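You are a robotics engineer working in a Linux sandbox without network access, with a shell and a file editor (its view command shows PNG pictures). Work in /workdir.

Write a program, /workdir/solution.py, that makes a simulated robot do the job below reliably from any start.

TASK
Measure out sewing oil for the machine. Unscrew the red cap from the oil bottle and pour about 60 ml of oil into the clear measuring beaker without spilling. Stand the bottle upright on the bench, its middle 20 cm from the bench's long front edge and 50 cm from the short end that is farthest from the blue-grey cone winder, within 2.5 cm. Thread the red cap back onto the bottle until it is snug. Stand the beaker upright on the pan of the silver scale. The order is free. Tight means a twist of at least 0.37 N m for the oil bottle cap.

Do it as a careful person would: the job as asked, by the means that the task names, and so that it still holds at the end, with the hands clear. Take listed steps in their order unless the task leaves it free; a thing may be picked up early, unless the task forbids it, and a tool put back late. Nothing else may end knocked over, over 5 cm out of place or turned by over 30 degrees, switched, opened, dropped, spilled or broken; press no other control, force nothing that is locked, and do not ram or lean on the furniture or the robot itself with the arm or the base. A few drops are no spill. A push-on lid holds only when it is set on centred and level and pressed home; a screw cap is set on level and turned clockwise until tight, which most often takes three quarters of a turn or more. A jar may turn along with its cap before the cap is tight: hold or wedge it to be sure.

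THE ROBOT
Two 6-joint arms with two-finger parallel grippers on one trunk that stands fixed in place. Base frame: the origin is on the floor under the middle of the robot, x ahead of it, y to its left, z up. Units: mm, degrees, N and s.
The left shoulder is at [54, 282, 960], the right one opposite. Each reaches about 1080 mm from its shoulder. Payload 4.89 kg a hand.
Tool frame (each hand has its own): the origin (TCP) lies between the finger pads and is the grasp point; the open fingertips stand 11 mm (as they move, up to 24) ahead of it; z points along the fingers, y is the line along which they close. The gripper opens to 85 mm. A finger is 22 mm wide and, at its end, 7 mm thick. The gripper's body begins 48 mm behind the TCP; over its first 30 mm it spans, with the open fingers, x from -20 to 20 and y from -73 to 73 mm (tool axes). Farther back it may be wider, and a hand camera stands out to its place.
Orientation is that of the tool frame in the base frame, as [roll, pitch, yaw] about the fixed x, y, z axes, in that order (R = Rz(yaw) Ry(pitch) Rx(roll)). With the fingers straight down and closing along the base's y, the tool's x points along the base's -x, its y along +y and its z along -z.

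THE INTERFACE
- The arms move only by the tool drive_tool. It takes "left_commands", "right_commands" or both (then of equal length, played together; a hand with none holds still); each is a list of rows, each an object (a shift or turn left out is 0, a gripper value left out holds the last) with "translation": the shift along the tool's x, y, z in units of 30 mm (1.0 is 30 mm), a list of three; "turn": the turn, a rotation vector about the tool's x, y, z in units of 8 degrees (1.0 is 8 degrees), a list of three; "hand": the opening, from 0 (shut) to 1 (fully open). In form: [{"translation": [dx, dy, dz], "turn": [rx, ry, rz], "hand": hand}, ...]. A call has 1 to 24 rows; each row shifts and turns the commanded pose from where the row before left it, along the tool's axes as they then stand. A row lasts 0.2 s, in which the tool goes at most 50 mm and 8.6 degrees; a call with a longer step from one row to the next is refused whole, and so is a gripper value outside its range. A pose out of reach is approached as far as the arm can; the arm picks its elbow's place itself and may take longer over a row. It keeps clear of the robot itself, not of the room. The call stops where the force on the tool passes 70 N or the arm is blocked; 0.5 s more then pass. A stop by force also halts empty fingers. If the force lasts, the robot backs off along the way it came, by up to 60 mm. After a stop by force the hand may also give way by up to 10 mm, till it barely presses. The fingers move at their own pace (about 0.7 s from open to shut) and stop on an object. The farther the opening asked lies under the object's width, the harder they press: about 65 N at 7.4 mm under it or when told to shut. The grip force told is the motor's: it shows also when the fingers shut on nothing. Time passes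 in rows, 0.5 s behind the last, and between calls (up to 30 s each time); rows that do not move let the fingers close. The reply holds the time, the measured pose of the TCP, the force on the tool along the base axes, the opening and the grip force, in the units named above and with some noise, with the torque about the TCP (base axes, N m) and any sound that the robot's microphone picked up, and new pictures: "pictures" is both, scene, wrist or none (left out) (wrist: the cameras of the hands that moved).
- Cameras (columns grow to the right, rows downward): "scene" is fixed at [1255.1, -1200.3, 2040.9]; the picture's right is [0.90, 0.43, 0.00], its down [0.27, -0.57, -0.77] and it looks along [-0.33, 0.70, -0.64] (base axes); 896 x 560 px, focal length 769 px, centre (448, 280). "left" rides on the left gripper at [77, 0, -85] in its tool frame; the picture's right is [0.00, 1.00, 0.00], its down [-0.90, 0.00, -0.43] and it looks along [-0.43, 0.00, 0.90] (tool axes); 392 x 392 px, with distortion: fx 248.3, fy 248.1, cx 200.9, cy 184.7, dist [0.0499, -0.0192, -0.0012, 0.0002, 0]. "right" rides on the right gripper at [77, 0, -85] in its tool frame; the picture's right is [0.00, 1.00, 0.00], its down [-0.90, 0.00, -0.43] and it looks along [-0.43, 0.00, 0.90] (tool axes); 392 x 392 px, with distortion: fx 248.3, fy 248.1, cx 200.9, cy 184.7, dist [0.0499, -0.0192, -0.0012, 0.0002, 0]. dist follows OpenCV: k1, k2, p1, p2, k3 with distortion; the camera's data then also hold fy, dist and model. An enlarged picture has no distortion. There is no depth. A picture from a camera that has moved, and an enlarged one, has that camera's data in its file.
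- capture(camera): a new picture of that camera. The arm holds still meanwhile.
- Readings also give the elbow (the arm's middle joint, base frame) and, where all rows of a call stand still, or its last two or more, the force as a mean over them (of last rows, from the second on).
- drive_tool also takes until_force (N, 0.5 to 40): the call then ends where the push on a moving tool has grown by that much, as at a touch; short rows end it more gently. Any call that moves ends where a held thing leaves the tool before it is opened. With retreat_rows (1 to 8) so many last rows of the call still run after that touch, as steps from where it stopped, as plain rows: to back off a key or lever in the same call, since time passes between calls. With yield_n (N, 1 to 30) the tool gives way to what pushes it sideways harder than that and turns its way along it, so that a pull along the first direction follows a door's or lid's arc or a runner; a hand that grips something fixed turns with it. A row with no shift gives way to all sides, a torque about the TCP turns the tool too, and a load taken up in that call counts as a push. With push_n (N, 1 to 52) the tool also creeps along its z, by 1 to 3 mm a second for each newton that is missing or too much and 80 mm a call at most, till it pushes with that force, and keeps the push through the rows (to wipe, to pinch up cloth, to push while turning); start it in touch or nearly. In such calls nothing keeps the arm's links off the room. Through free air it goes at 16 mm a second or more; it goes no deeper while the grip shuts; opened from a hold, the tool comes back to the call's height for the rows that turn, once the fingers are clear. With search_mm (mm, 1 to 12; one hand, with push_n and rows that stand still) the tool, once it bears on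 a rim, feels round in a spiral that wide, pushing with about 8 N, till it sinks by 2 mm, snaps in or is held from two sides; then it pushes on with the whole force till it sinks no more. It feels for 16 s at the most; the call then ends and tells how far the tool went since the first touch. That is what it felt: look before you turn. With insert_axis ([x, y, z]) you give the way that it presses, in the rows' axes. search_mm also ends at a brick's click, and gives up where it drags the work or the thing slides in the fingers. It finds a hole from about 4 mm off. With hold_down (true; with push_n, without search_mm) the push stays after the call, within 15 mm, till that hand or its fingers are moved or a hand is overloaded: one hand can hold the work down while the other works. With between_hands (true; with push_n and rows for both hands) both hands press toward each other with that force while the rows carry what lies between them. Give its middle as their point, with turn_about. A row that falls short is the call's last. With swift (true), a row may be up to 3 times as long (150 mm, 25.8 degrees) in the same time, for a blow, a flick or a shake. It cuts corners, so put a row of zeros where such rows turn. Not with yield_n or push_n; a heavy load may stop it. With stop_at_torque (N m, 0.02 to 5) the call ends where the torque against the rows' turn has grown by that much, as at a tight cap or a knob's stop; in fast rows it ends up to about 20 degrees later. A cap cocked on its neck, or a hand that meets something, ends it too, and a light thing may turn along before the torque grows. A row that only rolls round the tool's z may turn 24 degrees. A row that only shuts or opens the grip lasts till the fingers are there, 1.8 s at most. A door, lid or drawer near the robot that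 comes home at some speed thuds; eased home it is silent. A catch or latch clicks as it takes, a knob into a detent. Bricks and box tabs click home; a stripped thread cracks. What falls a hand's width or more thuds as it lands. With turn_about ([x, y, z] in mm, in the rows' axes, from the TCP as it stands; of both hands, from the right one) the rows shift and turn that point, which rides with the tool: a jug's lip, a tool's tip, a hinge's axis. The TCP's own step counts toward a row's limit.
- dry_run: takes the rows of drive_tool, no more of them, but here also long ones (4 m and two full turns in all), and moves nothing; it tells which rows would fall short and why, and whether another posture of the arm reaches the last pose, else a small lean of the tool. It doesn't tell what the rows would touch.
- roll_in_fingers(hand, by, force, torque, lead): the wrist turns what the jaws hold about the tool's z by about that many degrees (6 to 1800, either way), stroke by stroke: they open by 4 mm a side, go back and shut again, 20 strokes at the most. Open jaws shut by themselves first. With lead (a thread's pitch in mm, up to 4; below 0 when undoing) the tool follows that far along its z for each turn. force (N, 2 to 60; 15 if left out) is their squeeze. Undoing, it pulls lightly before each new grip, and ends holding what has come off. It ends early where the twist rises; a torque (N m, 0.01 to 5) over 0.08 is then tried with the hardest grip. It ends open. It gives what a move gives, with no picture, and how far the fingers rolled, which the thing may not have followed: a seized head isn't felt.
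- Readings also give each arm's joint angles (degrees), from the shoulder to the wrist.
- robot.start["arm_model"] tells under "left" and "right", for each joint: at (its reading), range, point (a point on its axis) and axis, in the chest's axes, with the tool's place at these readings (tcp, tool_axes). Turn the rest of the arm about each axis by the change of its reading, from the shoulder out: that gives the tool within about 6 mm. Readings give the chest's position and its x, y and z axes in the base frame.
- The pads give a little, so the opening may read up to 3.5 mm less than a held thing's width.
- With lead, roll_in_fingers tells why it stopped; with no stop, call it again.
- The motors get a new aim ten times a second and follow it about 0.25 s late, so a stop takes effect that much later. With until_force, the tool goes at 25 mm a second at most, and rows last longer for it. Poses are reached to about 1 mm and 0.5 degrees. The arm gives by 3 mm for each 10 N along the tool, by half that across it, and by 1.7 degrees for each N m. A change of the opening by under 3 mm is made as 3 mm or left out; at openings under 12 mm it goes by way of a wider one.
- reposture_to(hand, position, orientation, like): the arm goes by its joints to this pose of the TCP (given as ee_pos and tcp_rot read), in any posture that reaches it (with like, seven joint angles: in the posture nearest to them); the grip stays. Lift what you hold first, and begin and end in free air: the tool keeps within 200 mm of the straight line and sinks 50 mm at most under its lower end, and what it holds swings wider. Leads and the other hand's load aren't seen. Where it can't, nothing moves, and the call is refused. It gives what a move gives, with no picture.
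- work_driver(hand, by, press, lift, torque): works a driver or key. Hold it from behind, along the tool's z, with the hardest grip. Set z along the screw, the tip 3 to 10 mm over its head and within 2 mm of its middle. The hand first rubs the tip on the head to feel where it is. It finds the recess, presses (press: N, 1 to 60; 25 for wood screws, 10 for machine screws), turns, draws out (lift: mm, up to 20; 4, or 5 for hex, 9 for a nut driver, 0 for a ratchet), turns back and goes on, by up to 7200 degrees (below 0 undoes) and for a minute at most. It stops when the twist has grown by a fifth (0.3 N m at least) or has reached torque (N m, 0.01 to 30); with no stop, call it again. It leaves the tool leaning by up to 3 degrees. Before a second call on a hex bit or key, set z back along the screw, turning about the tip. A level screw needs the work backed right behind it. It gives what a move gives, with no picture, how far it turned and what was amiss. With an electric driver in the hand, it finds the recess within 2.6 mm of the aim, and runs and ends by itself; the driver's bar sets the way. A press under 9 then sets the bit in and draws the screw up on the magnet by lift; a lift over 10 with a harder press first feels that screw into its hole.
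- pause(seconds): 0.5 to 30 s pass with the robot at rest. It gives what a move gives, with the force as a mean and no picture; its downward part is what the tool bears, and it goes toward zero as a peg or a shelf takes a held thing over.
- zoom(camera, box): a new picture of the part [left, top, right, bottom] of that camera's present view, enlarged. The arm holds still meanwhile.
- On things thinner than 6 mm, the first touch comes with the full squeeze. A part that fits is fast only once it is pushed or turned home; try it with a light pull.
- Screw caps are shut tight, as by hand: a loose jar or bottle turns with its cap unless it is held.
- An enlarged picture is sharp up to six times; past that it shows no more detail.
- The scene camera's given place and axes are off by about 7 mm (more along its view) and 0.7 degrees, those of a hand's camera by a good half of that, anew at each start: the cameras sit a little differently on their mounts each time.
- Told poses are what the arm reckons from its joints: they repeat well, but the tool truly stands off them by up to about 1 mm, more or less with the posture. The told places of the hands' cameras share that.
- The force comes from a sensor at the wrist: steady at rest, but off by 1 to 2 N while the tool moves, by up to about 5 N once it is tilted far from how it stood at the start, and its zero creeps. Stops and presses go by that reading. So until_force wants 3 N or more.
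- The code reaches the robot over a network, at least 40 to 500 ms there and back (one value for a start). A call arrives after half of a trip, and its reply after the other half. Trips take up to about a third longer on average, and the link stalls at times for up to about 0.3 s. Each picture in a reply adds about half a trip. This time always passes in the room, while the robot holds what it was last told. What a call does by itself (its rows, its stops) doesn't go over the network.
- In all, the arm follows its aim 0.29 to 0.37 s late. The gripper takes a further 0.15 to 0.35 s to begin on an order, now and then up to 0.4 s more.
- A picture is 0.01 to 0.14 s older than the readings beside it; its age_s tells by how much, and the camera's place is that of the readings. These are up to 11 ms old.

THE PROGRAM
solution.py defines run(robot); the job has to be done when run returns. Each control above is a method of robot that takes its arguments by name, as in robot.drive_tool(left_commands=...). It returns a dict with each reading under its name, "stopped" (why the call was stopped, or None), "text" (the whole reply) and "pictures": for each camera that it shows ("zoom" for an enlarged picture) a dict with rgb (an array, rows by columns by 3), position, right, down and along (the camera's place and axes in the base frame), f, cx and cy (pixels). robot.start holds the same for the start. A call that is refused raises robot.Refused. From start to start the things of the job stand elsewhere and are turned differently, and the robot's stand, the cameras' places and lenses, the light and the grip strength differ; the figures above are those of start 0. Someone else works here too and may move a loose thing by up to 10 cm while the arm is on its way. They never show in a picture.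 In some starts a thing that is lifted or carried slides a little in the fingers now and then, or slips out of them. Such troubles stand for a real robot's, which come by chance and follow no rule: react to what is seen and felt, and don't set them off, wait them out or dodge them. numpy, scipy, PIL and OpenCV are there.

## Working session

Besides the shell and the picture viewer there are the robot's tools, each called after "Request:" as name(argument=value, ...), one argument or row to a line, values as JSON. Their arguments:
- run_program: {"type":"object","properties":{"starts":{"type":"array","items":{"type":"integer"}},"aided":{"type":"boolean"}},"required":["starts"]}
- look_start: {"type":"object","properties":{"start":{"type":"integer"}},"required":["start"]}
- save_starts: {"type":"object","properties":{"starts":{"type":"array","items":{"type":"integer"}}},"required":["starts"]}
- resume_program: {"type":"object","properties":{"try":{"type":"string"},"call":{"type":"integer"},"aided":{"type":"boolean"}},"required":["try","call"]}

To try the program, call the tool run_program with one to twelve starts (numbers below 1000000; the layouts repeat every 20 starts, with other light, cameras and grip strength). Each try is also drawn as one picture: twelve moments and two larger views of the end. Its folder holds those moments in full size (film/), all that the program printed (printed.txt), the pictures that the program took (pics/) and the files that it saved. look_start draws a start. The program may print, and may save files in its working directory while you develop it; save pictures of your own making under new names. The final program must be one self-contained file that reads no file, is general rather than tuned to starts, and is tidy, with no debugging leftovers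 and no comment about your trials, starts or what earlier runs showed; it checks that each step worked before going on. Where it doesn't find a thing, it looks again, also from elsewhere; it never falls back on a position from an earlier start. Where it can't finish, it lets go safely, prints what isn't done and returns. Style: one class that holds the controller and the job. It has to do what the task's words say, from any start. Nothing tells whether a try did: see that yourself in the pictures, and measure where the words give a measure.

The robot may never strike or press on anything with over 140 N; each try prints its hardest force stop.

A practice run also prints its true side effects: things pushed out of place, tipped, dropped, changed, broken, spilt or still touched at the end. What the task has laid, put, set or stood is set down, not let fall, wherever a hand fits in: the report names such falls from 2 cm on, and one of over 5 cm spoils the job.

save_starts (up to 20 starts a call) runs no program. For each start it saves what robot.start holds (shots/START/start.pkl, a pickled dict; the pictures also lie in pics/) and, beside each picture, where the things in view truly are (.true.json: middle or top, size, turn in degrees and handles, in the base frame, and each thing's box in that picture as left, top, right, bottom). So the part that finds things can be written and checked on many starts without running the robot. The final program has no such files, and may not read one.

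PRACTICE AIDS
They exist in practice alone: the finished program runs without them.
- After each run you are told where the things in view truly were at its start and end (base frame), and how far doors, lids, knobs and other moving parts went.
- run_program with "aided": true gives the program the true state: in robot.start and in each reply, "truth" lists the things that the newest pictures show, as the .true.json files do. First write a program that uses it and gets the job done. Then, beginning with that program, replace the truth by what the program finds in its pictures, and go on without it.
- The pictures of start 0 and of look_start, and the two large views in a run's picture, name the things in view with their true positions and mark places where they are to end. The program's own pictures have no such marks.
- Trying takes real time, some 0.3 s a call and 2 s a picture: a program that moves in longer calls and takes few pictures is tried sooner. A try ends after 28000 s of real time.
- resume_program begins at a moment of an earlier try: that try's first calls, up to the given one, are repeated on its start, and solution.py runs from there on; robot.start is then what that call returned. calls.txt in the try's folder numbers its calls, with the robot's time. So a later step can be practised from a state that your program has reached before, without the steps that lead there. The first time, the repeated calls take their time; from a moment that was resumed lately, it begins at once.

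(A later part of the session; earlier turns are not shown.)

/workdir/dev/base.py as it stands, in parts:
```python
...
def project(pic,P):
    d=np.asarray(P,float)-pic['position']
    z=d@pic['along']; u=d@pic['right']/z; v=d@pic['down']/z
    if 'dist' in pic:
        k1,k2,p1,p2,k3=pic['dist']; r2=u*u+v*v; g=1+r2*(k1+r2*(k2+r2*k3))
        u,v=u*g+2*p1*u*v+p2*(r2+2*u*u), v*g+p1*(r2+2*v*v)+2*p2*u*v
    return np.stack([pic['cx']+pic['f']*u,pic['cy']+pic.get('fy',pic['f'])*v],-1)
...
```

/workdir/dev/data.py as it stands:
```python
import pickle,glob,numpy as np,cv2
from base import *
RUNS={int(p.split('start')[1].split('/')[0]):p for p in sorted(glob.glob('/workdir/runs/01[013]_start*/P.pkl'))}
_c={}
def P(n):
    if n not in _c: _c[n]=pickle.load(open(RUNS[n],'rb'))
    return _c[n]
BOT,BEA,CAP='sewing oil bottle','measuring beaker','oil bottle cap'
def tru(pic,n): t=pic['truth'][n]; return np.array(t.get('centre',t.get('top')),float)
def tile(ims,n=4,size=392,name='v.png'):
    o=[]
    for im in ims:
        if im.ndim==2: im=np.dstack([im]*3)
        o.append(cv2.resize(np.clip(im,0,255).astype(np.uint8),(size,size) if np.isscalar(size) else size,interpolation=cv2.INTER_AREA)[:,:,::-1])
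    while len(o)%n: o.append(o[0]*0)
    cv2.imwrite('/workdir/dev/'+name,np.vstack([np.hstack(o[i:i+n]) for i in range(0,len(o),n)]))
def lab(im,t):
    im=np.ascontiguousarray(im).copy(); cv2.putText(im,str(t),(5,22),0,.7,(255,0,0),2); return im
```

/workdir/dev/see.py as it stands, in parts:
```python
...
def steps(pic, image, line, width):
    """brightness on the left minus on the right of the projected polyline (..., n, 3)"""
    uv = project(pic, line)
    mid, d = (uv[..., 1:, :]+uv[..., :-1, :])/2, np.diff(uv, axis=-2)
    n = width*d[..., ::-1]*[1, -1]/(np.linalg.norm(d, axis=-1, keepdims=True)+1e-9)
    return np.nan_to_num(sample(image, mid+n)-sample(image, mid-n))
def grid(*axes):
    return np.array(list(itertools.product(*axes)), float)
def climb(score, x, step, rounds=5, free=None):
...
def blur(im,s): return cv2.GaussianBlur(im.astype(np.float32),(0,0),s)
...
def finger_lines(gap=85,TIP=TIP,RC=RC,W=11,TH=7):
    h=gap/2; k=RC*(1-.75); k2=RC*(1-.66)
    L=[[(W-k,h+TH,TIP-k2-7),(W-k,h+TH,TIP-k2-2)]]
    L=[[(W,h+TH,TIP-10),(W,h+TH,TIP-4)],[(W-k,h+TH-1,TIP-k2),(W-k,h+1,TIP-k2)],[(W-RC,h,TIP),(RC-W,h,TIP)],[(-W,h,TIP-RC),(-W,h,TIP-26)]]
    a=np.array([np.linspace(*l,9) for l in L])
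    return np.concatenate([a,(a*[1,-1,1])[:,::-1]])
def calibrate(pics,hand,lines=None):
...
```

View /workdir/dev/v.png

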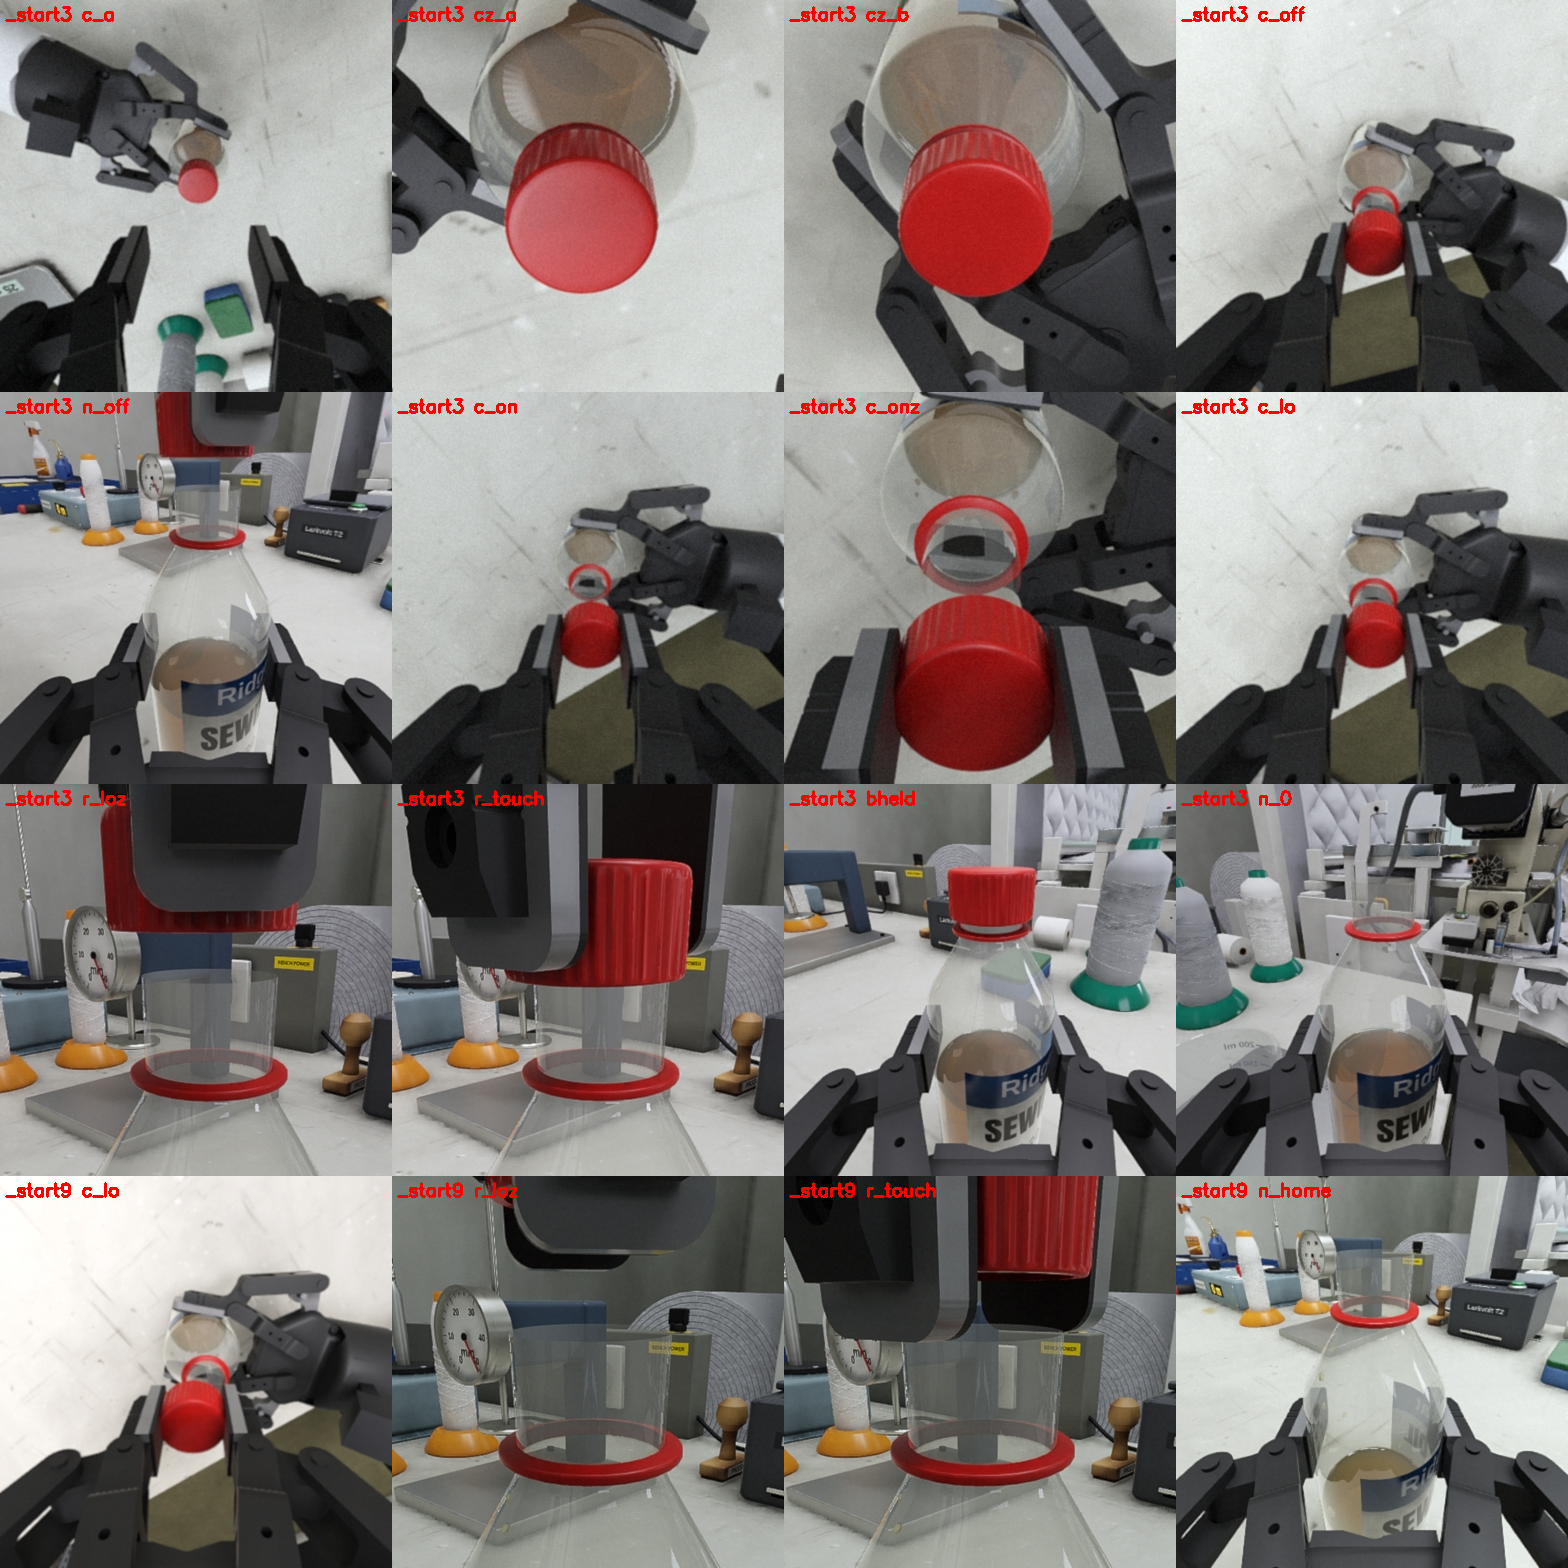

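```bash
cd /workdir/dev && cat >> see.py <<'E'
def arc(c, r, z, a):
    return c[:, None]+np.stack([r*np.cos(a), r*np.sin(a), z+0*a], -1)
def outline(eye, c, shape, n=20):
    """silhouette of upright frustums at c (m,3): shape = r0,z0,r1,z1. returns bottom arc, side, top arc, side, and the inner arcs"""
    r0, z0, r1, z1 = shape
    d = eye-c
    phi = np.arctan2(d[:, 1], d[:, 0])[:, None]
    h = d[:, 2:]
    th = np.arccos(np.clip((r0+(r1-r0)*(h-z0)/(z1-z0))/np.hypot(d[:, :1], d[:, 1:2]), -1, 1))
    t = np.linspace(0, 1, n+1)
    low = arc(c, r0, z0, phi-th+t*(2*th-2*np.pi*(h < z0)))
    top = arc(c, r1, z1, phi+th+t*(2*np.pi*(h > z1)-2*th))
    side = lambda a, b: a[:, -1:]+(b[:, :1]-a[:, -1:])*t[:, None]
    return np.stack([low, side(low, top), top, side(top, low),
                     arc(c, r0, z0, phi+th+t*(2*np.pi-2*th)), arc(c, r1, z1, phi-th+t*2*th)], 1)
def redness(rgb):
    r, g, b = np.moveaxis(rgb.astype(np.float32), -1, 0)
    return np.clip((r-g-np.maximum(g-b, 0))/(r+20), 0, .45)/.45
def pixel_mm(pic,P): return pic['f']/((np.asarray(P)-pic['position'])@pic['along'])
def red_fit(pics, shape, guess, span, fine=.25):
    guess=np.array(guess,float); span=np.array(span,float)
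    red=[redness(p['rgb']) for p in pics]
    def scorer(mm):
        ws=[max(1.2,mm*pixel_mm(p,guess)) for p in pics]; ims=[blur(r,w*.5) for r,w in zip(red,ws)]
        def score(c):
            s=0
            for p,im,w in zip(pics,ims,ws):
                s=s+steps(p,im,outline(p['position'],c,shape)[:,:4],w).mean(2)@[.35,.15,.35,.15]
            return s/len(pics)
        return score
    g=guess+grid(*[np.arange(-s,s+.1,2) for s in span]); x=g[scorer(2)(g).argmax()]
    x,_=climb(scorer(.8),x,(span>0)*1.5,2)
    return climb(scorer(fine),x,(span>0)*.5,4)
CAPON=(14.5,137,15,161); COLLAR=(14.3,137.2,14.3,139.4); CAPS=(15,-8,15,8)
def fixed(p,shift):
    q=dict(p); q['position']=p['position']+p['pose'][p['cam']][1]@shift; return q
def draw(p,lines,col=(0,255,0),im=None,k=2):
    if im is None: im=cv2.resize(p['rgb'],None,fx=k,fy=k,interpolation=cv2.INTER_CUBIC)
    for l in lines: cv2.polylines(im,[np.round(project(p,l)*k*16).astype(np.int32)],False,col,1,cv2.LINE_AA,4)
    return im
E
cat > e3.py <<'E'
from data import *; from see import *
np.set_printoptions(precision=2)
L=finger_lines(W=10.7)
ims=[]; E=[]
for n in sorted(RUNS):
    D=P(n); sh,_=calibrate([D['cal_l'],D['sv_l']],'left',L); o=[]; e=[]
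    for k in('cz_a','cz_b'):
        p=fixed(D[k],sh); B=tru(p,BOT); B[2]=800; R=p['pose']['left'][1]
        x,s=red_fit([p],CAPON,B,[10,10,0]); x3,s3=red_fit([p],CAPON,B,[10,10,10])
        o.append(f'{((x-B)@R)[:2]} {s:.2f} 3d {x3[2]-800:.1f}'); e.append(x-B)
        if n in(3,9): ims.append(draw(p,outline(p['position'],x[None],CAPON)[0,:4]))
    print(n,' | '.join(o),'diff',(e[0]-e[1])[:2])
tile(ims,2,784)
E
python e3.py
```

```text
1 [1.6  0.11] 0.42 3d -1.5 | [ 1.49 -0.39] 0.47 3d -0.7 diff [-2.84 -0.03]
2 [1.21 1.22] 0.42 3d -2.0 | [0.82 2.75] 0.45 3d -2.8 diff [-2.06  4.09]
3 [ 0.65 -1.6 ] 0.44 3d -0.7 | [0.6  0.99] 0.44 3d -0.4 diff [-1.88 -0.38]
4 [ 1.34 -0.42] 0.42 3d -1.5 | [-1.   -1.05] 0.44 3d 0.8 diff [-0.28 -0.84]
5 [ 1.34 -0.52] 0.44 3d -6.9 | [ 1.24 -1.62] 0.47 3d -2.4 diff [-2.44 -1.81]
6 [-0.23 -0.72] 0.45 3d 0.5 | [-2.14 -0.24] 0.43 3d -1.8 diff [ 2.12 -0.69]
7 [ 0.38 -0.04] 0.44 3d -0.1 | [-0.32 -1.72] 0.46 3d 0.9 diff [ 0.28 -1.53]
8 [-0.19  0.04] 0.43 3d 0.1 | [ 1.86 -0.22] 0.42 3d 1.6 diff [-1.62 -0.5 ]
9 [-0.2  -0.09] 0.41 3d -5.6 | [-0.17 -1.51] 0.43 3d -0.5 diff [ 0.53 -1.62]
10 [-0.33  0.55] 0.45 3d -0.7 | [-0.2   0.86] 0.45 3d 0.3 diff [0.59 1.28]
11 [1.23 0.35] 0.44 3d -1.6 | [0.82 1.04] 0.47 3d -2.9 diff [-1.97  1.69]
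12 [-0.72  0.29] 0.42 3d -1.9 | [-1.7   0.82] 0.44 3d 0.1 diff [2.44 0.94]
13 [-0.24  0.25] 0.50 3d -0.2 | [1.3  1.98] 0.48 3d -2.6 diff [-1.25  1.94]
```

View /workdir/dev/v.png

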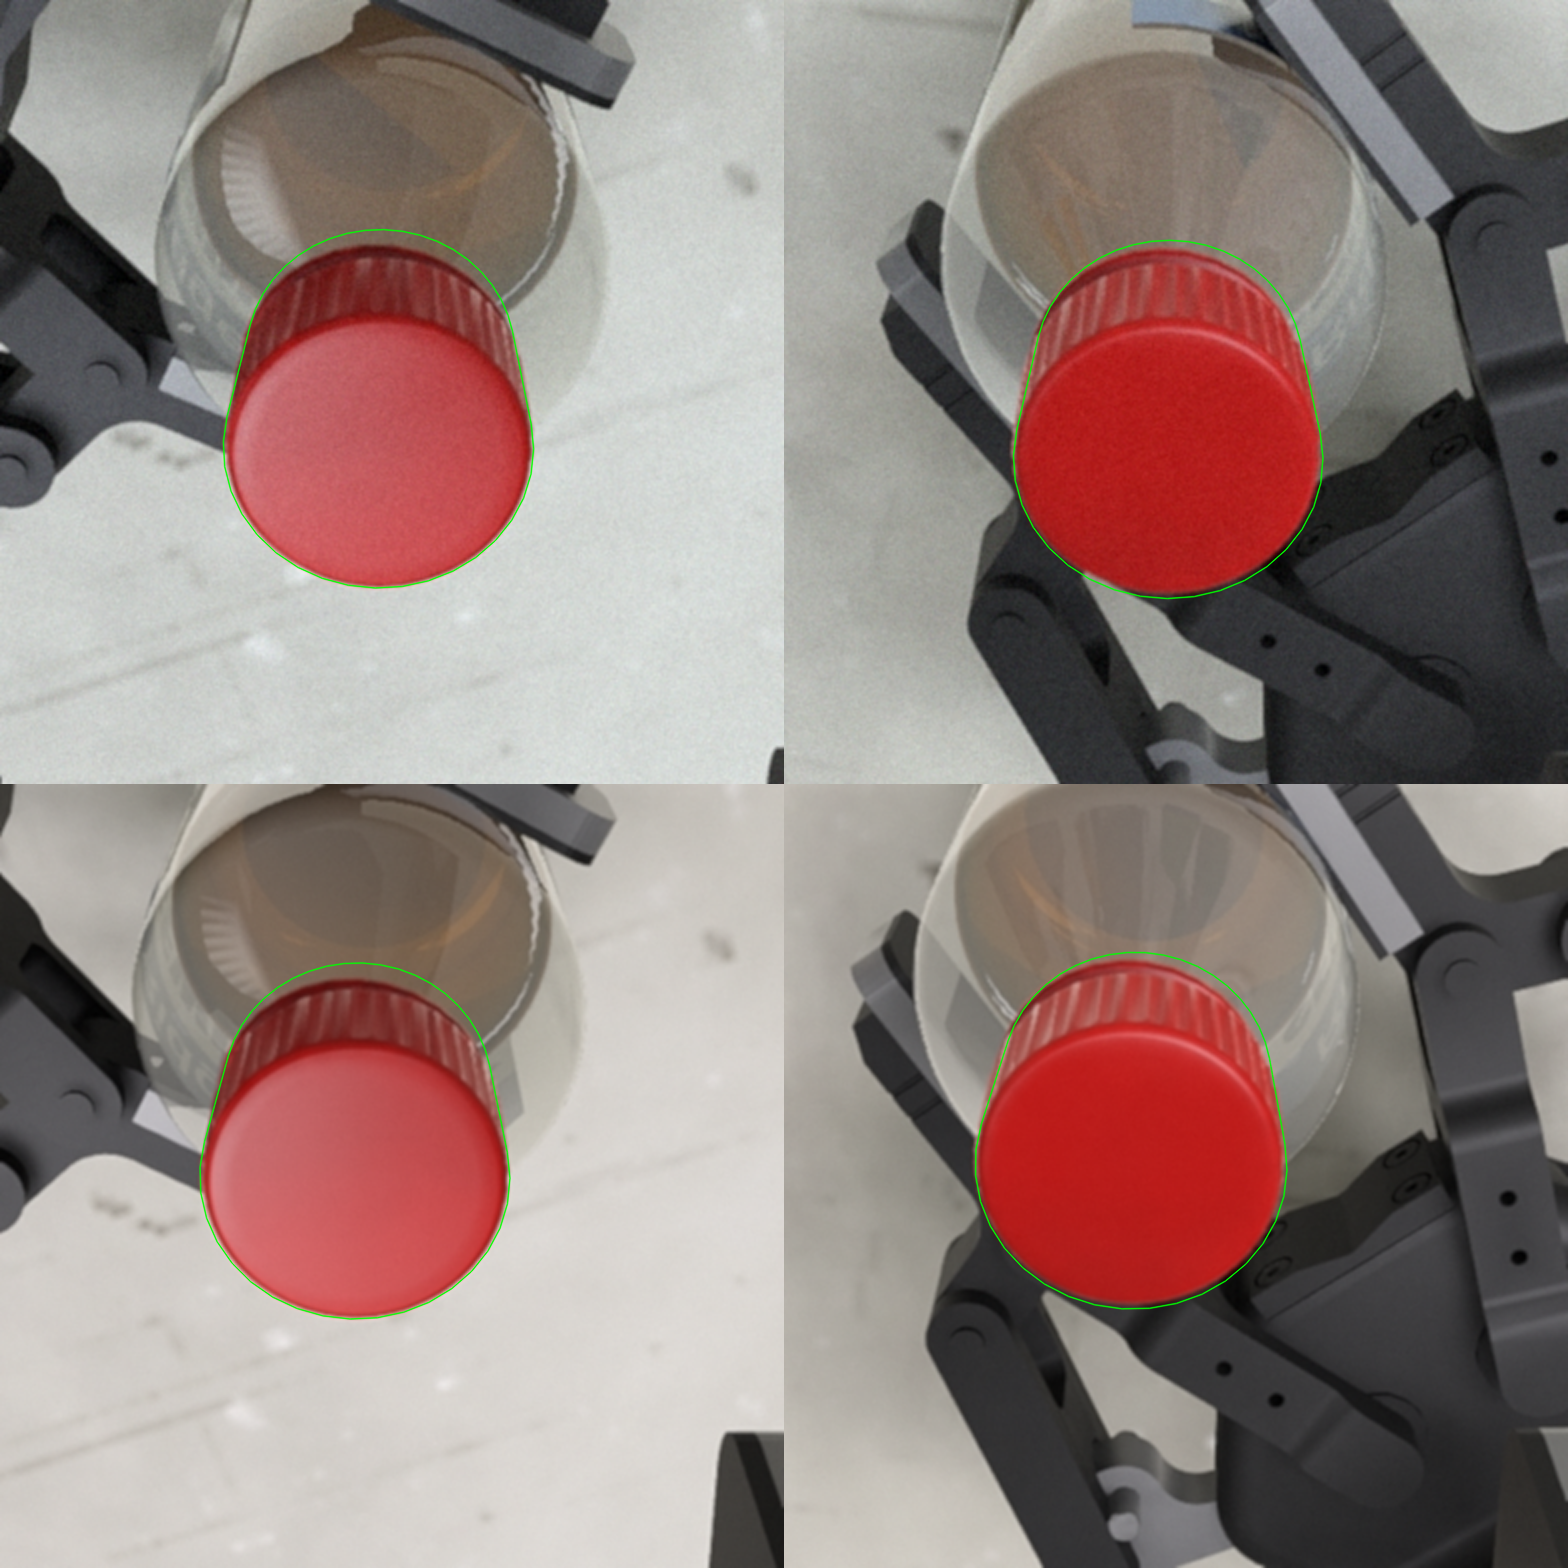

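```bash
cd /workdir/dev && cat > e4.py <<'E'
from data import *; from see import *
from scipy.optimize import minimize
np.set_printoptions(precision=2)
L=finger_lines(W=10.7)
def shapefit(p,shape,x,free,part=slice(0,4),w=.3):
    ww=max(1.2,w*pixel_mm(p,x+[0,0,shape[1]])); im=blur(redness(p['rgb']),ww*.6)
    def f(v):
        sh=list(shape)
        for idx,d in zip(free,v[2:]):
            for i in idx: sh[i]+=d
        return -steps(p,im,outline(p['position'],(x+[v[0],v[1],0])[None],sh)[:,part],ww).mean()
    v=np.zeros(2+len(free))
    for w0 in (1.0,.4):
        ww=max(1.2,w0*pixel_mm(p,x+[0,0,shape[1]])); im=blur(redness(p['rgb']),ww*.6)
        r=minimize(f,v,method='Nelder-Mead',options=dict(initial_simplex=np.vstack([v,v+np.eye(len(v))*.7]),xatol=.01,fatol=1e-4)); v=r.x
    return v,-r.fun
for n in sorted(RUNS):
    D=P(n); sh,_=calibrate([D['cal_l'],D['sv_l']],'left',L); o=[]
    for k in('cz_a','cz_b'):
        p=fixed(D[k],sh); B=tru(p,BOT); B[2]=800
        x,s=red_fit([p],CAPON,B,[10,10,0]); v,s=shapefit(p,(13.5,137.5,14.8,160.5),x,[(0,),(2,)]); o.append(f'r0 {13.5+v[2]:.2f} r1 {14.8+v[3]:.2f} {s:.2f}')
    if 'c_onz' in D:
        p=fixed(D['c_onz'],sh); B=tru(p,BOT); B[2]=800
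        x,s=red_fit([p],(13.3,137.5,13.3,139),B,[6,6,0]); v,s=shapefit(p,(13.3,137.5,13.3,139),x,[(0,2)]); o.append(f'collar {13.3+v[2]:.2f} {s:.2f} {x+np.r_[v[:2],0]-B}')
    print(n,' | '.join(o))
E
python e4.py
```

```text
1 r0 14.65 r1 14.86 0.60 | r0 14.51 r1 15.10 0.64
2 r0 14.39 r1 14.90 0.59 | r0 14.56 r1 15.11 0.61
3 r0 14.71 r1 14.93 0.59 | r0 14.45 r1 15.21 0.60 | collar 13.01 0.37 [ 4.29 -3.93  0.  ]
4 r0 14.64 r1 14.90 0.58 | r0 14.72 r1 15.09 0.60
5 r0 14.88 r1 14.86 0.58 | r0 14.54 r1 15.08 0.62 | collar 13.24 0.38 [ 3.22 -1.11  0.  ]
6 r0 14.89 r1 15.00 0.58 | r0 14.91 r1 15.10 0.59
7 r0 14.69 r1 15.01 0.58 | r0 14.66 r1 15.16 0.61
8 r0 14.84 r1 15.03 0.56 | r0 14.91 r1 15.17 0.60 | collar 12.62 0.37 [ 5.85 -2.5   0.  ]
9 r0 14.90 r1 14.88 0.56 | r0 14.60 r1 15.08 0.58 | collar 12.81 0.36 [ 1.2  -2.54  0.  ]
10 r0 14.77 r1 14.94 0.57 | r0 14.83 r1 15.05 0.60 | collar 13.31 0.38 [ 2.06 -3.51  0.  ]
11 r0 14.59 r1 14.92 0.58 | r0 14.57 r1 15.05 0.63 | collar 12.97 0.38 [ 3.34 -4.35  0.  ]
12 r0 14.89 r1 14.89 0.57 | r0 14.62 r1 15.15 0.59 | collar 13.34 0.37 [-0.02 -3.38  0.  ]
13 r0 14.75 r1 14.96 0.61 | r0 14.60 r1 15.10 0.62 | collar 13.29 0.39 [ 3.87 -4.28  0.  ]
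```

```bash
cd /workdir/dev && cat > e5.py <<'E'
from data import *; from see import *
np.set_printoptions(precision=2)
L=finger_lines(W=10.7); ims=[]
for n in (3,8,12):
    D=P(n); sh,_=calibrate([D['cal_l'],D['sv_l']],'left',L); o=[]
    p=fixed(D['c_onz'],sh); B=tru(p,BOT); B[2]=800; C=tru(p,CAP); print(B,C,p['pose']['left'][0],p['truth'][BOT]['tilt'])
    im=draw(p,outline(p['position'],B[None],(13.3,137.5,13.3,139))[0,:4]); draw(p,outline(p['position'],C[None],CAPS)[0,:4],im=im)
    ims+=[im,redness(p['rgb'])*255]
tile(ims,3,600)
E
python e5.py
```

```text
[693. 200. 800.] [692. 200. 995.] [ 691.7  199.8 1014. ] 0
[741. 200. 800.] [740. 200. 995.] [ 739.7  199.8 1013.5] 0
[690. 149. 800.] [ 691.  150. 1003.] [ 689.9  149.7 1014. ] 1
```

View /workdir/dev/v.png

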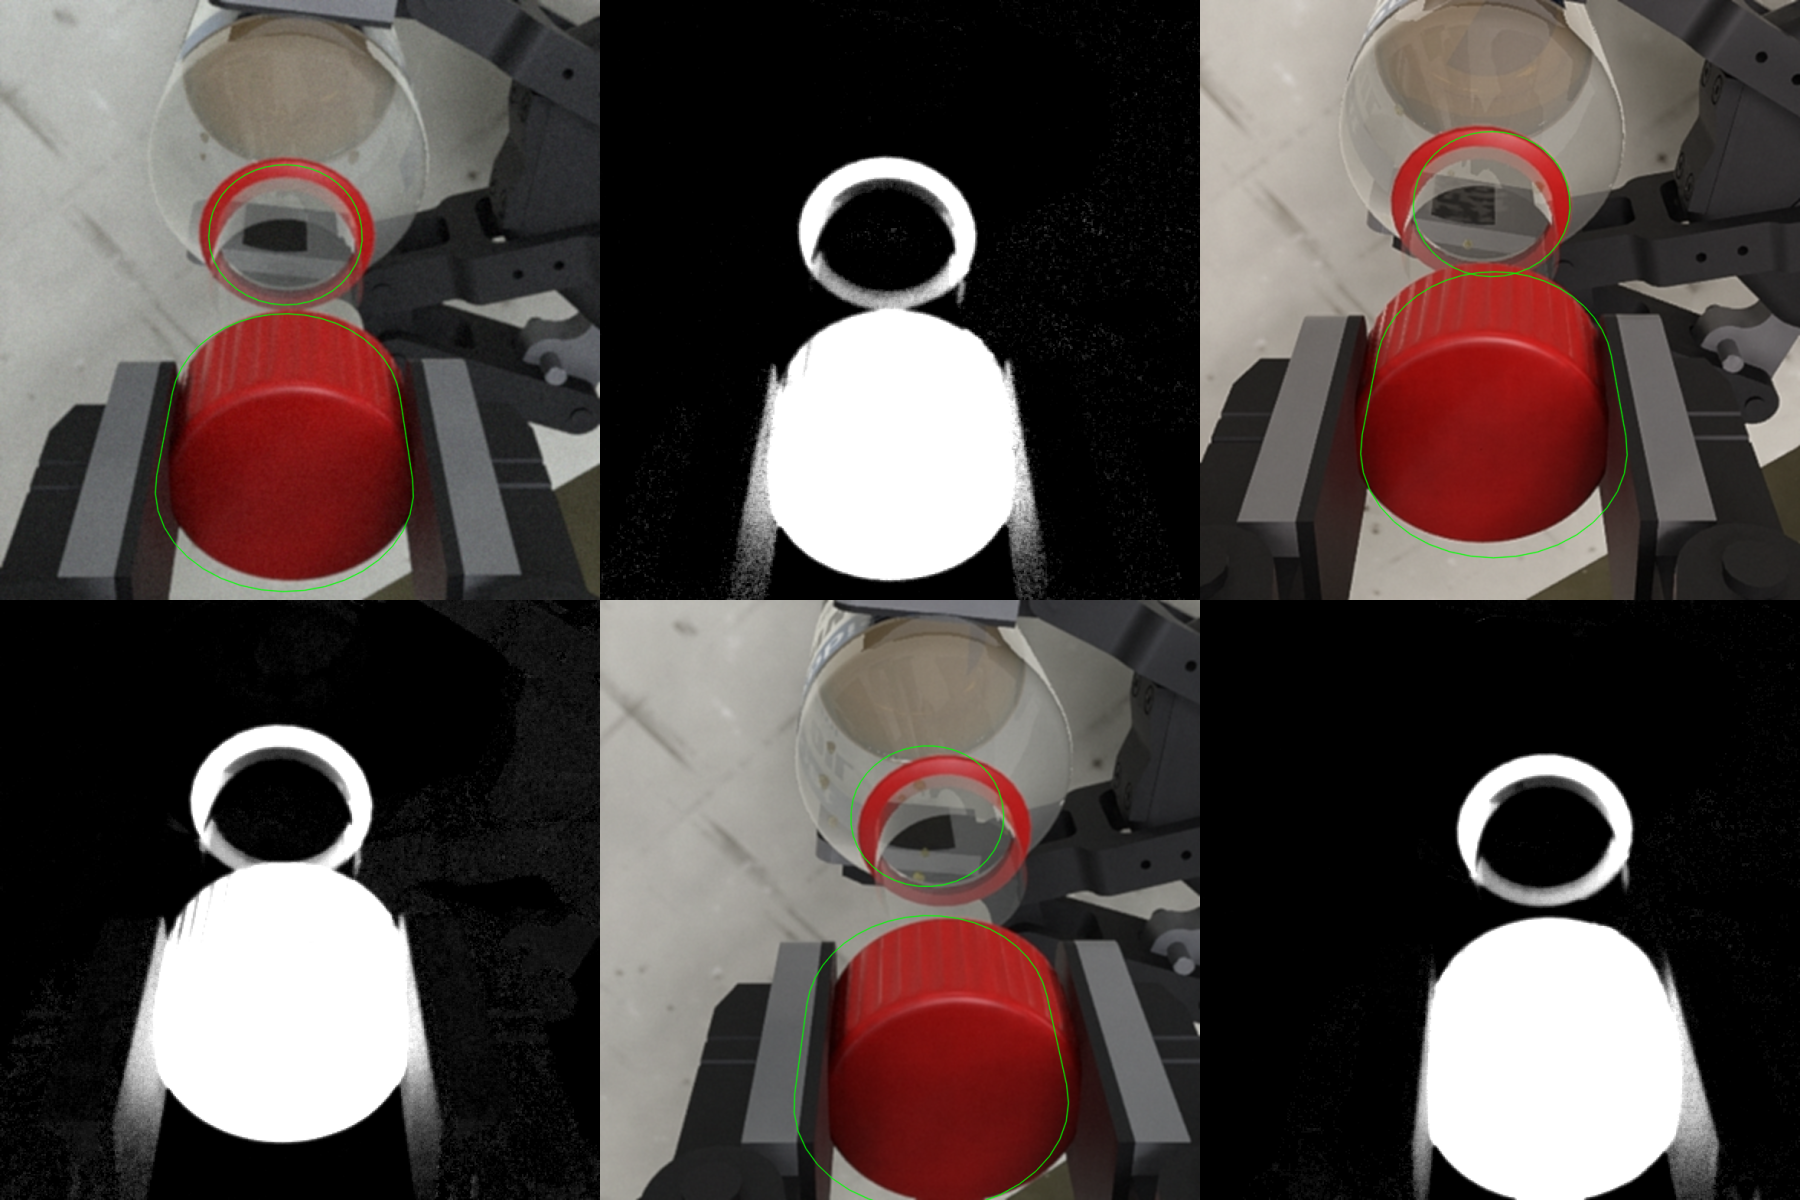

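```bash
cd /workdir/dev && python - <<'E'
import re
s=open('see.py').read()
s=s.replace("return np.clip((r-g-np.maximum(g-b, 0))/(r+20), 0, .45)/.45","return np.clip((r-g-np.maximum(g-b, 0))/(r+60)/.3-.25, 0, 1)")
open('see.py','w').write(s)
E
cat > e6.py <<'E'
from data import *; from see import *
np.set_printoptions(precision=2)
L=finger_lines(W=10.7); ims=[]
for n in (2,3,8,9,10,13):
    D=P(n); sh,s=calibrate([D[k] for k in('k170','k70','b_hi','b170','bfree','kdone')],'right',L)
    p=fixed(D['bheld'],sh); B=tru(p,BOT); B[2]=800; t,R=p['pose']['right']
    x,s2=red_fit([p],CAPON,B,[10,10,10]); print(n,sh,round(s,2),(x-B)@R,round(s2,2))
    # rectify onto the vertical plane through the axis
    a=np.arange(-20,20,.07); z=np.arange(168,128,-.07)
    G=x+a[None,:,None]*R[:,1]+z[:,None,None]*[0,0,1]; uv=project(p,G).astype(np.float32)-.5
    im=cv2.remap(p['rgb'],uv[...,0],uv[...,1],cv2.INTER_CUBIC)
    for zz in(161,145,143,138.3): cv2.line(im,(0,int((168-zz)/.07)),(600,int((168-zz)/.07)),(0,255,0),1)
    for aa in(-15,15): cv2.line(im,(int((20+aa)/.07),0),(int((20+aa)/.07),600),(0,255,0),1)
    ims.append(im)
tile(ims,3,570)
E
python e6.py
```

```text
2 [-3.   -6.   -2.44] 0.32 [-0.53 -0.41 11.55] 0.54
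3 [ 5.56 -2.62 -4.81] 0.44 [-0.7   0.92  9.67] 0.48
8 [-1.03 -0.72 -3.12] 0.51 [1.08 1.33 8.91] 0.53
9 [-1.44  0.72 -2.22] 0.48 [ 0.5  -1.09  9.38] 0.53
10 [1.94 0.69 5.53] 0.42 [0.1  0.88 7.86] 0.51
13 [-3.38 -3.34  2.34] 0.39 [0.31 0.69 9.26] 0.52
```

View /workdir/dev/v.png

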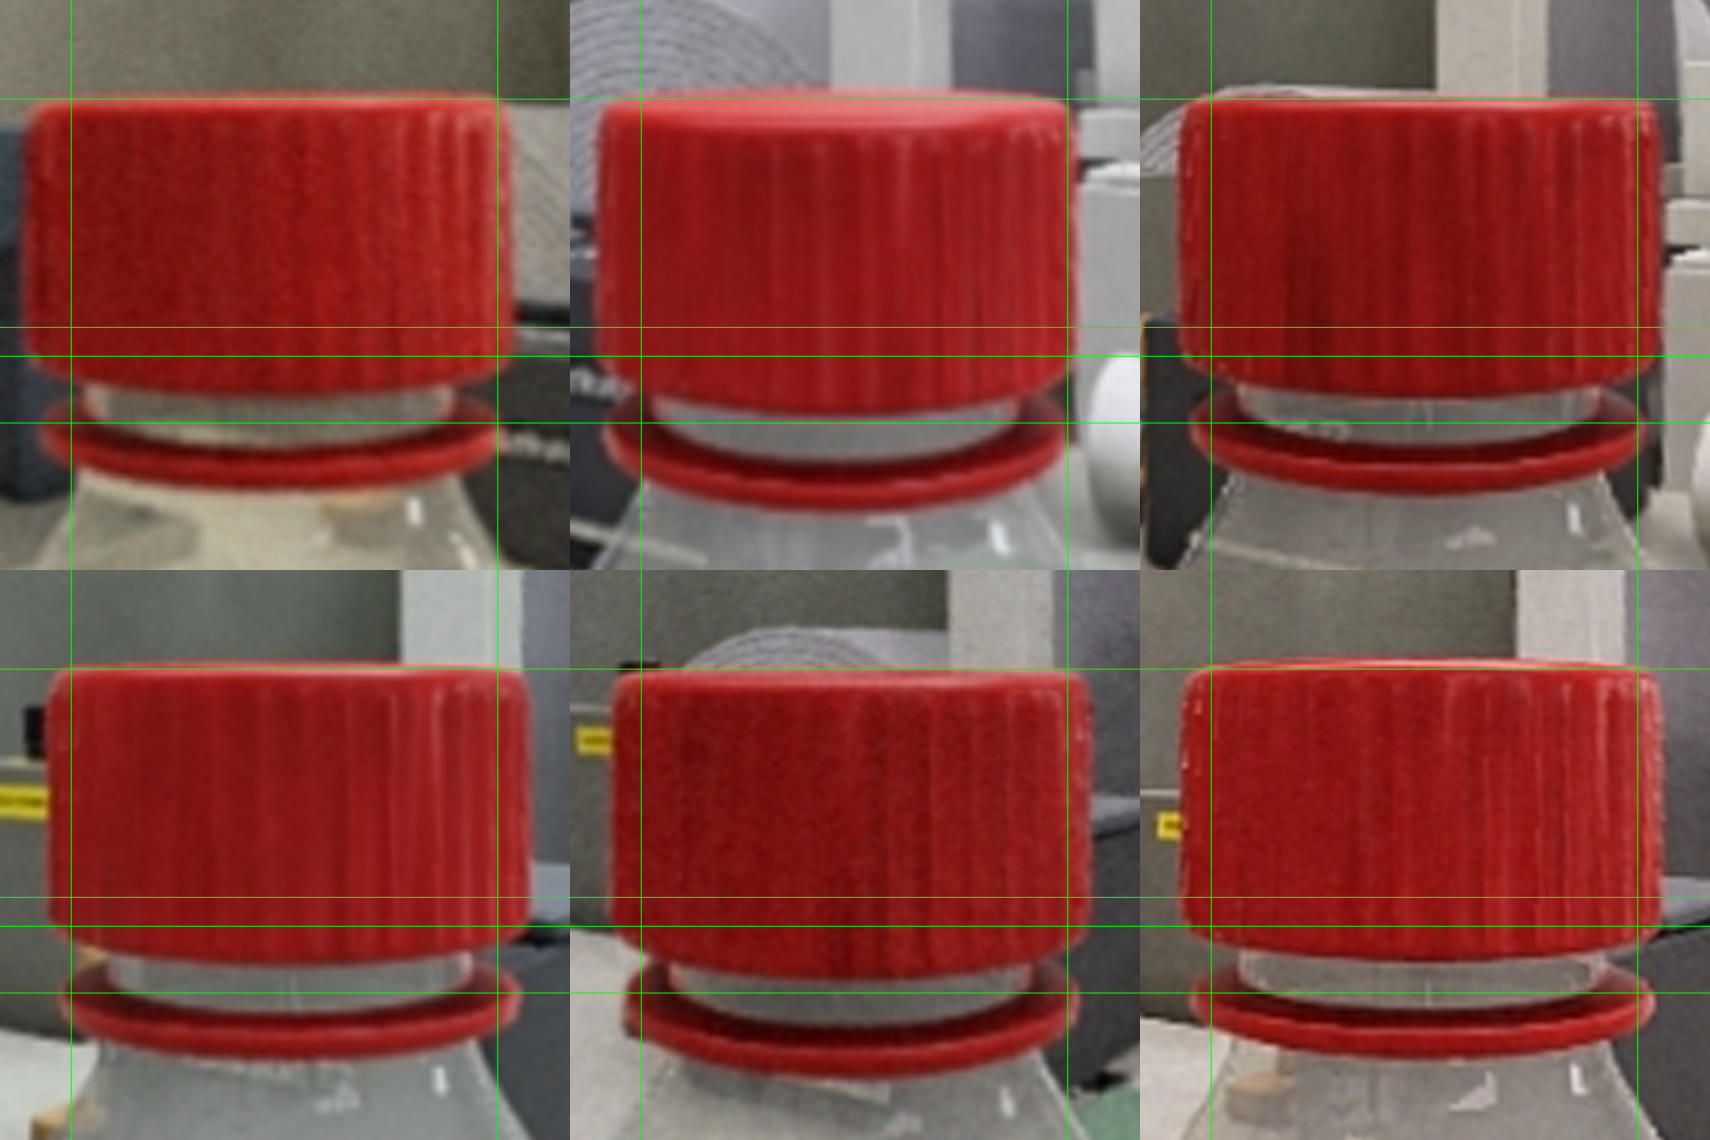

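```bash
cd /workdir/dev && sed -i 's/^CAPON=.*/CAPON=(14.5,139.3,14.9,160.5); COLLAR=(14.4,139.3,14.4,140.7); CAPS=(14.9,-8,14.8,7.4)/' see.py && cat > e7.py <<'E'
from data import *; from see import *
np.set_printoptions(precision=1,sign=' ')
L=finger_lines(W=10.7); ims=[]; M=[]
for n in sorted(RUNS):
    D=P(n); sh,_=calibrate([D['cal_l'],D['sv_l']],'left',L); o=[]; e=[]
    shr,s=calibrate([D[k] for k in('k170','k70','b_hi','b170','bfree','kdone') if k in D],'right',L)
    for k in('cz_a','cz_b'):
        p=fixed(D[k],sh); B=tru(p,BOT); B[2]=800; R=p['pose']['left'][1]
        x,s=red_fit([p],CAPON,B,[10,10,0]); o.append(f'{((x-B)@R)[:2]} {s:.2f}'); e.append(x-B); M.append((x-B)@R)
    o.append(f'mean {((e[0]+e[1])/2)[:2]}')
    for k,shape in(('b170',CAPON),('b70',CAPON),('bheld',CAPON),('n_home',COLLAR)):
        p=fixed(D[k],shr); B=tru(p,BOT); B[2]=800; t,R=p['pose']['right']
        x,s2=red_fit([p],shape,B,[14,14,8]); o.append(f'{k} {(x-B)@R} {s2:.2f}')
    if 'c_onz' in D:
        p=fixed(D['c_onz'],sh); B=tru(p,BOT); B[2]=800; R=p['pose']['left'][1]; C=tru(p,CAP)
        x,s=red_fit([p],COLLAR,B,[8,8,0]); y,s2=red_fit([p],CAPS,C,[8,8,8]); o.append(f'\n      collar {(x-B)@R} {s:.2f} cap {(y-C)@R} {s2:.2f} cap-tcp {(y-p["pose"]["left"][0])@R}')
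        im=draw(p,outline(p['position'],x[None],COLLAR)[0,:4]); ims.append(draw(p,outline(p['position'],y[None],CAPS)[0,:4],im=im))
    print(n,' | '.join(o))
print(np.mean(M,0)); tile(ims,4,450)
E
python e7.py
```

```text
1 [ 1.3  0.1] 0.51 | [ 1.3 -0.5] 0.59 | mean [ 0.   0.6] | b170 [ 1.9 -0.1 -5.9] 0.76 | b70 [ 1.  -0.7 -1.7] 0.72 | bheld [ 0.8  0.7  1.1] 0.63 | n_home [ 0.9  0.   0.7] 0.67
2 [ 0.8  1.1] 0.53 | [ 0.6  2.6] 0.59 | mean [ 0.4 -0.5] | b170 [-0.8 -2.5 -1.5] 0.64 | b70 [-0.7 -2.5  0.4] 0.69 | bheld [-0.3 -2.1  2.1] 0.59 | n_home [-0.4 -2.2 -0.4] 0.57
3 [ 0.2 -1.7] 0.56 | [ 0.4  0.9] 0.52 | mean [-0.1 -1.2] | b170 [ 0.1  0.4 -6.6] 0.71 | b70 [ 0.1 -0.1 -1.3] 0.73 | bheld [ 0.3 -0.7  0.4] 0.64 | n_home [ 0.1 -0.5  0.9] 0.64 | 
      collar [ 1.1 -0.2 -0. ] 0.41 cap [-0.   0.9  1.1] 0.50 cap-tcp [  0.1   0.6  20.1]
4 [ 0.9 -0.5] 0.56 | [-1.2 -1.1] 0.55 | mean [-1.2  0.4] | b170 [ 1.6  0.4 -4.9] 0.76 | b70 [ 0.9 -0.3 -2.3] 0.75 | bheld [ 0.7 -0.3 -0.3] 0.64 | n_home [ 0.8 -0.7  0.2] 0.65
5 [ 1.  -0.6] 0.53 | [ 1.  -1.7] 0.61 | mean [-0.2  0.8] | b170 [ 0.9 -0.7 -3.6] 0.75 | b70 [ 0.8 -0.3  0. ] 0.72 | bheld [ 1.9 -3.5 23.3] 0.48 | n_home [ 1.4  0.2  0.6] 0.58 | 
      collar [-1.1 -1.3  0. ] 0.41 cap [-1.6 -1.7  1.3] 0.50 cap-tcp [-1.  -2.3 19. ]
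6 [-0.6 -0.8] 0.59 | [-2.2 -0.3] 0.53 | mean [-0.9 -0.5] | b170 [ 1.8 -0.6 -2.8] 0.63 | b70 [ 1.4 -0.6 -1.3] 0.66 | bheld [ 1.6 -1.   0.9] 0.61 | n_home [ 1.7 -0.9  0.1] 0.59
7 [-0.  -0.1] 0.52 | [-0.5 -1.9] 0.55 | mean [-0.4  0.8] | b170 [ 0.7  1.7 -2.2] 0.72 | b70 [ 0.6  1.  -1.1] 0.71 | bheld [ 0.6  0.1  1. ] 0.60 | n_home [ 0.4  0.7  1.8] 0.61
8 [-0.6 -0. ] 0.54 | [ 1.7 -0.3] 0.46 | mean [ 1.1  0.2] | b170 [ 3.9  1.1 -6.2] 0.71 | b70 [ 2.1  1.5 -2.2] 0.72 | bheld [ 1.2  0.9  0. ] 0.61 | n_home [ 1.3  1.4  0.6] 0.58 | 
      collar [ 0.7 -2.4 -0. ] 0.38 cap [ 1.2 -1.3  0.4] 0.49 cap-tcp [ 1.4 -1.7 18.9]
9 [-0.6 -0.2] 0.51 | [-0.4 -1.6] 0.52 | mean [-0.   0.6] | b170 [ 1.9 -0.5 -2.4] 0.75 | b70 [ 1.1 -0.4  1. ] 0.73 | bheld [ 0.6 -0.5  0.3] 0.61 | n_home [ 0.4 -0.5 -1.8] 0.52 | 
      collar [-2.7  0.8  0. ] 0.42 cap [-2.4 -0.9  1.2] 0.52 cap-tcp [-0.7  0.3  9.8]
10 [-0.8  0.5] 0.57 | [-0.4  0.7] 0.56 | mean [ 0.3 -0.3] | b170 [ 1.7 -0.1 -6. ] 0.72 | b70 [ 0.5  0.  -1.8] 0.71 | bheld [ 0.6  0.9  0. ] 0.59 | n_home [ 0.4  0.   1.3] 0.63 | 
      collar [-0.5  0.7 -0. ] 0.39 cap [-0.5  1.5  0.3] 0.49 cap-tcp [-1.   1.4 19. ]
11 [ 0.9  0.3] 0.55 | [ 0.5  0.9] 0.64 | mean [-0.  -0.1] | b170 [ 1.8 -1.7 -5.1] 0.75 | b70 [ 1.  -0.7 -2. ] 0.71 | bheld [  1.7   4.   24.5] 0.50 | n_home [ 1.2 -0.1  0.3] 0.62 | 
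      collar [ 0.5  1.   0. ] 0.41 cap [ 0.6  0.5  1.4] 0.50 cap-tcp [  0.3   0.6  20.3]
12 [-1.2  0.3] 0.52 | [-1.9  0.7] 0.56 | mean [-0.3 -0.5] | b170 [ 0.6 -0.2 -8. ] 0.72 | b70 [ 0.  -0.3 -2.9] 0.70 | bheld [ 0.2 -0.9  0.3] 0.61 | n_home [ 0.8 -1.  -1.9] 0.61 | 
      collar [-2.   2.4  0. ] 0.45 cap [-1.1  2.7  1.4] 0.52 cap-tcp [-0.4  1.7 12.4]
13 [-0.7  0.2] 0.62 | [ 1.1  1.9] 0.64 | mean [ 1.  -0.9] | b170 [-0.6  1.3 -5.2] 0.74 | b70 [-0.1  0.5 -0.4] 0.71 | bheld [ 0.3  0.   0.9] 0.60 | n_home [ 0.5  0.8 -0. ] 0.60 | 
      collar [ 1.4  0.7 -0. ] 0.42 cap [ 0.7  0.6  1.6] 0.55 cap-tcp [  0.8   1.2  19.3]
[ 0. -0.  0.]
```

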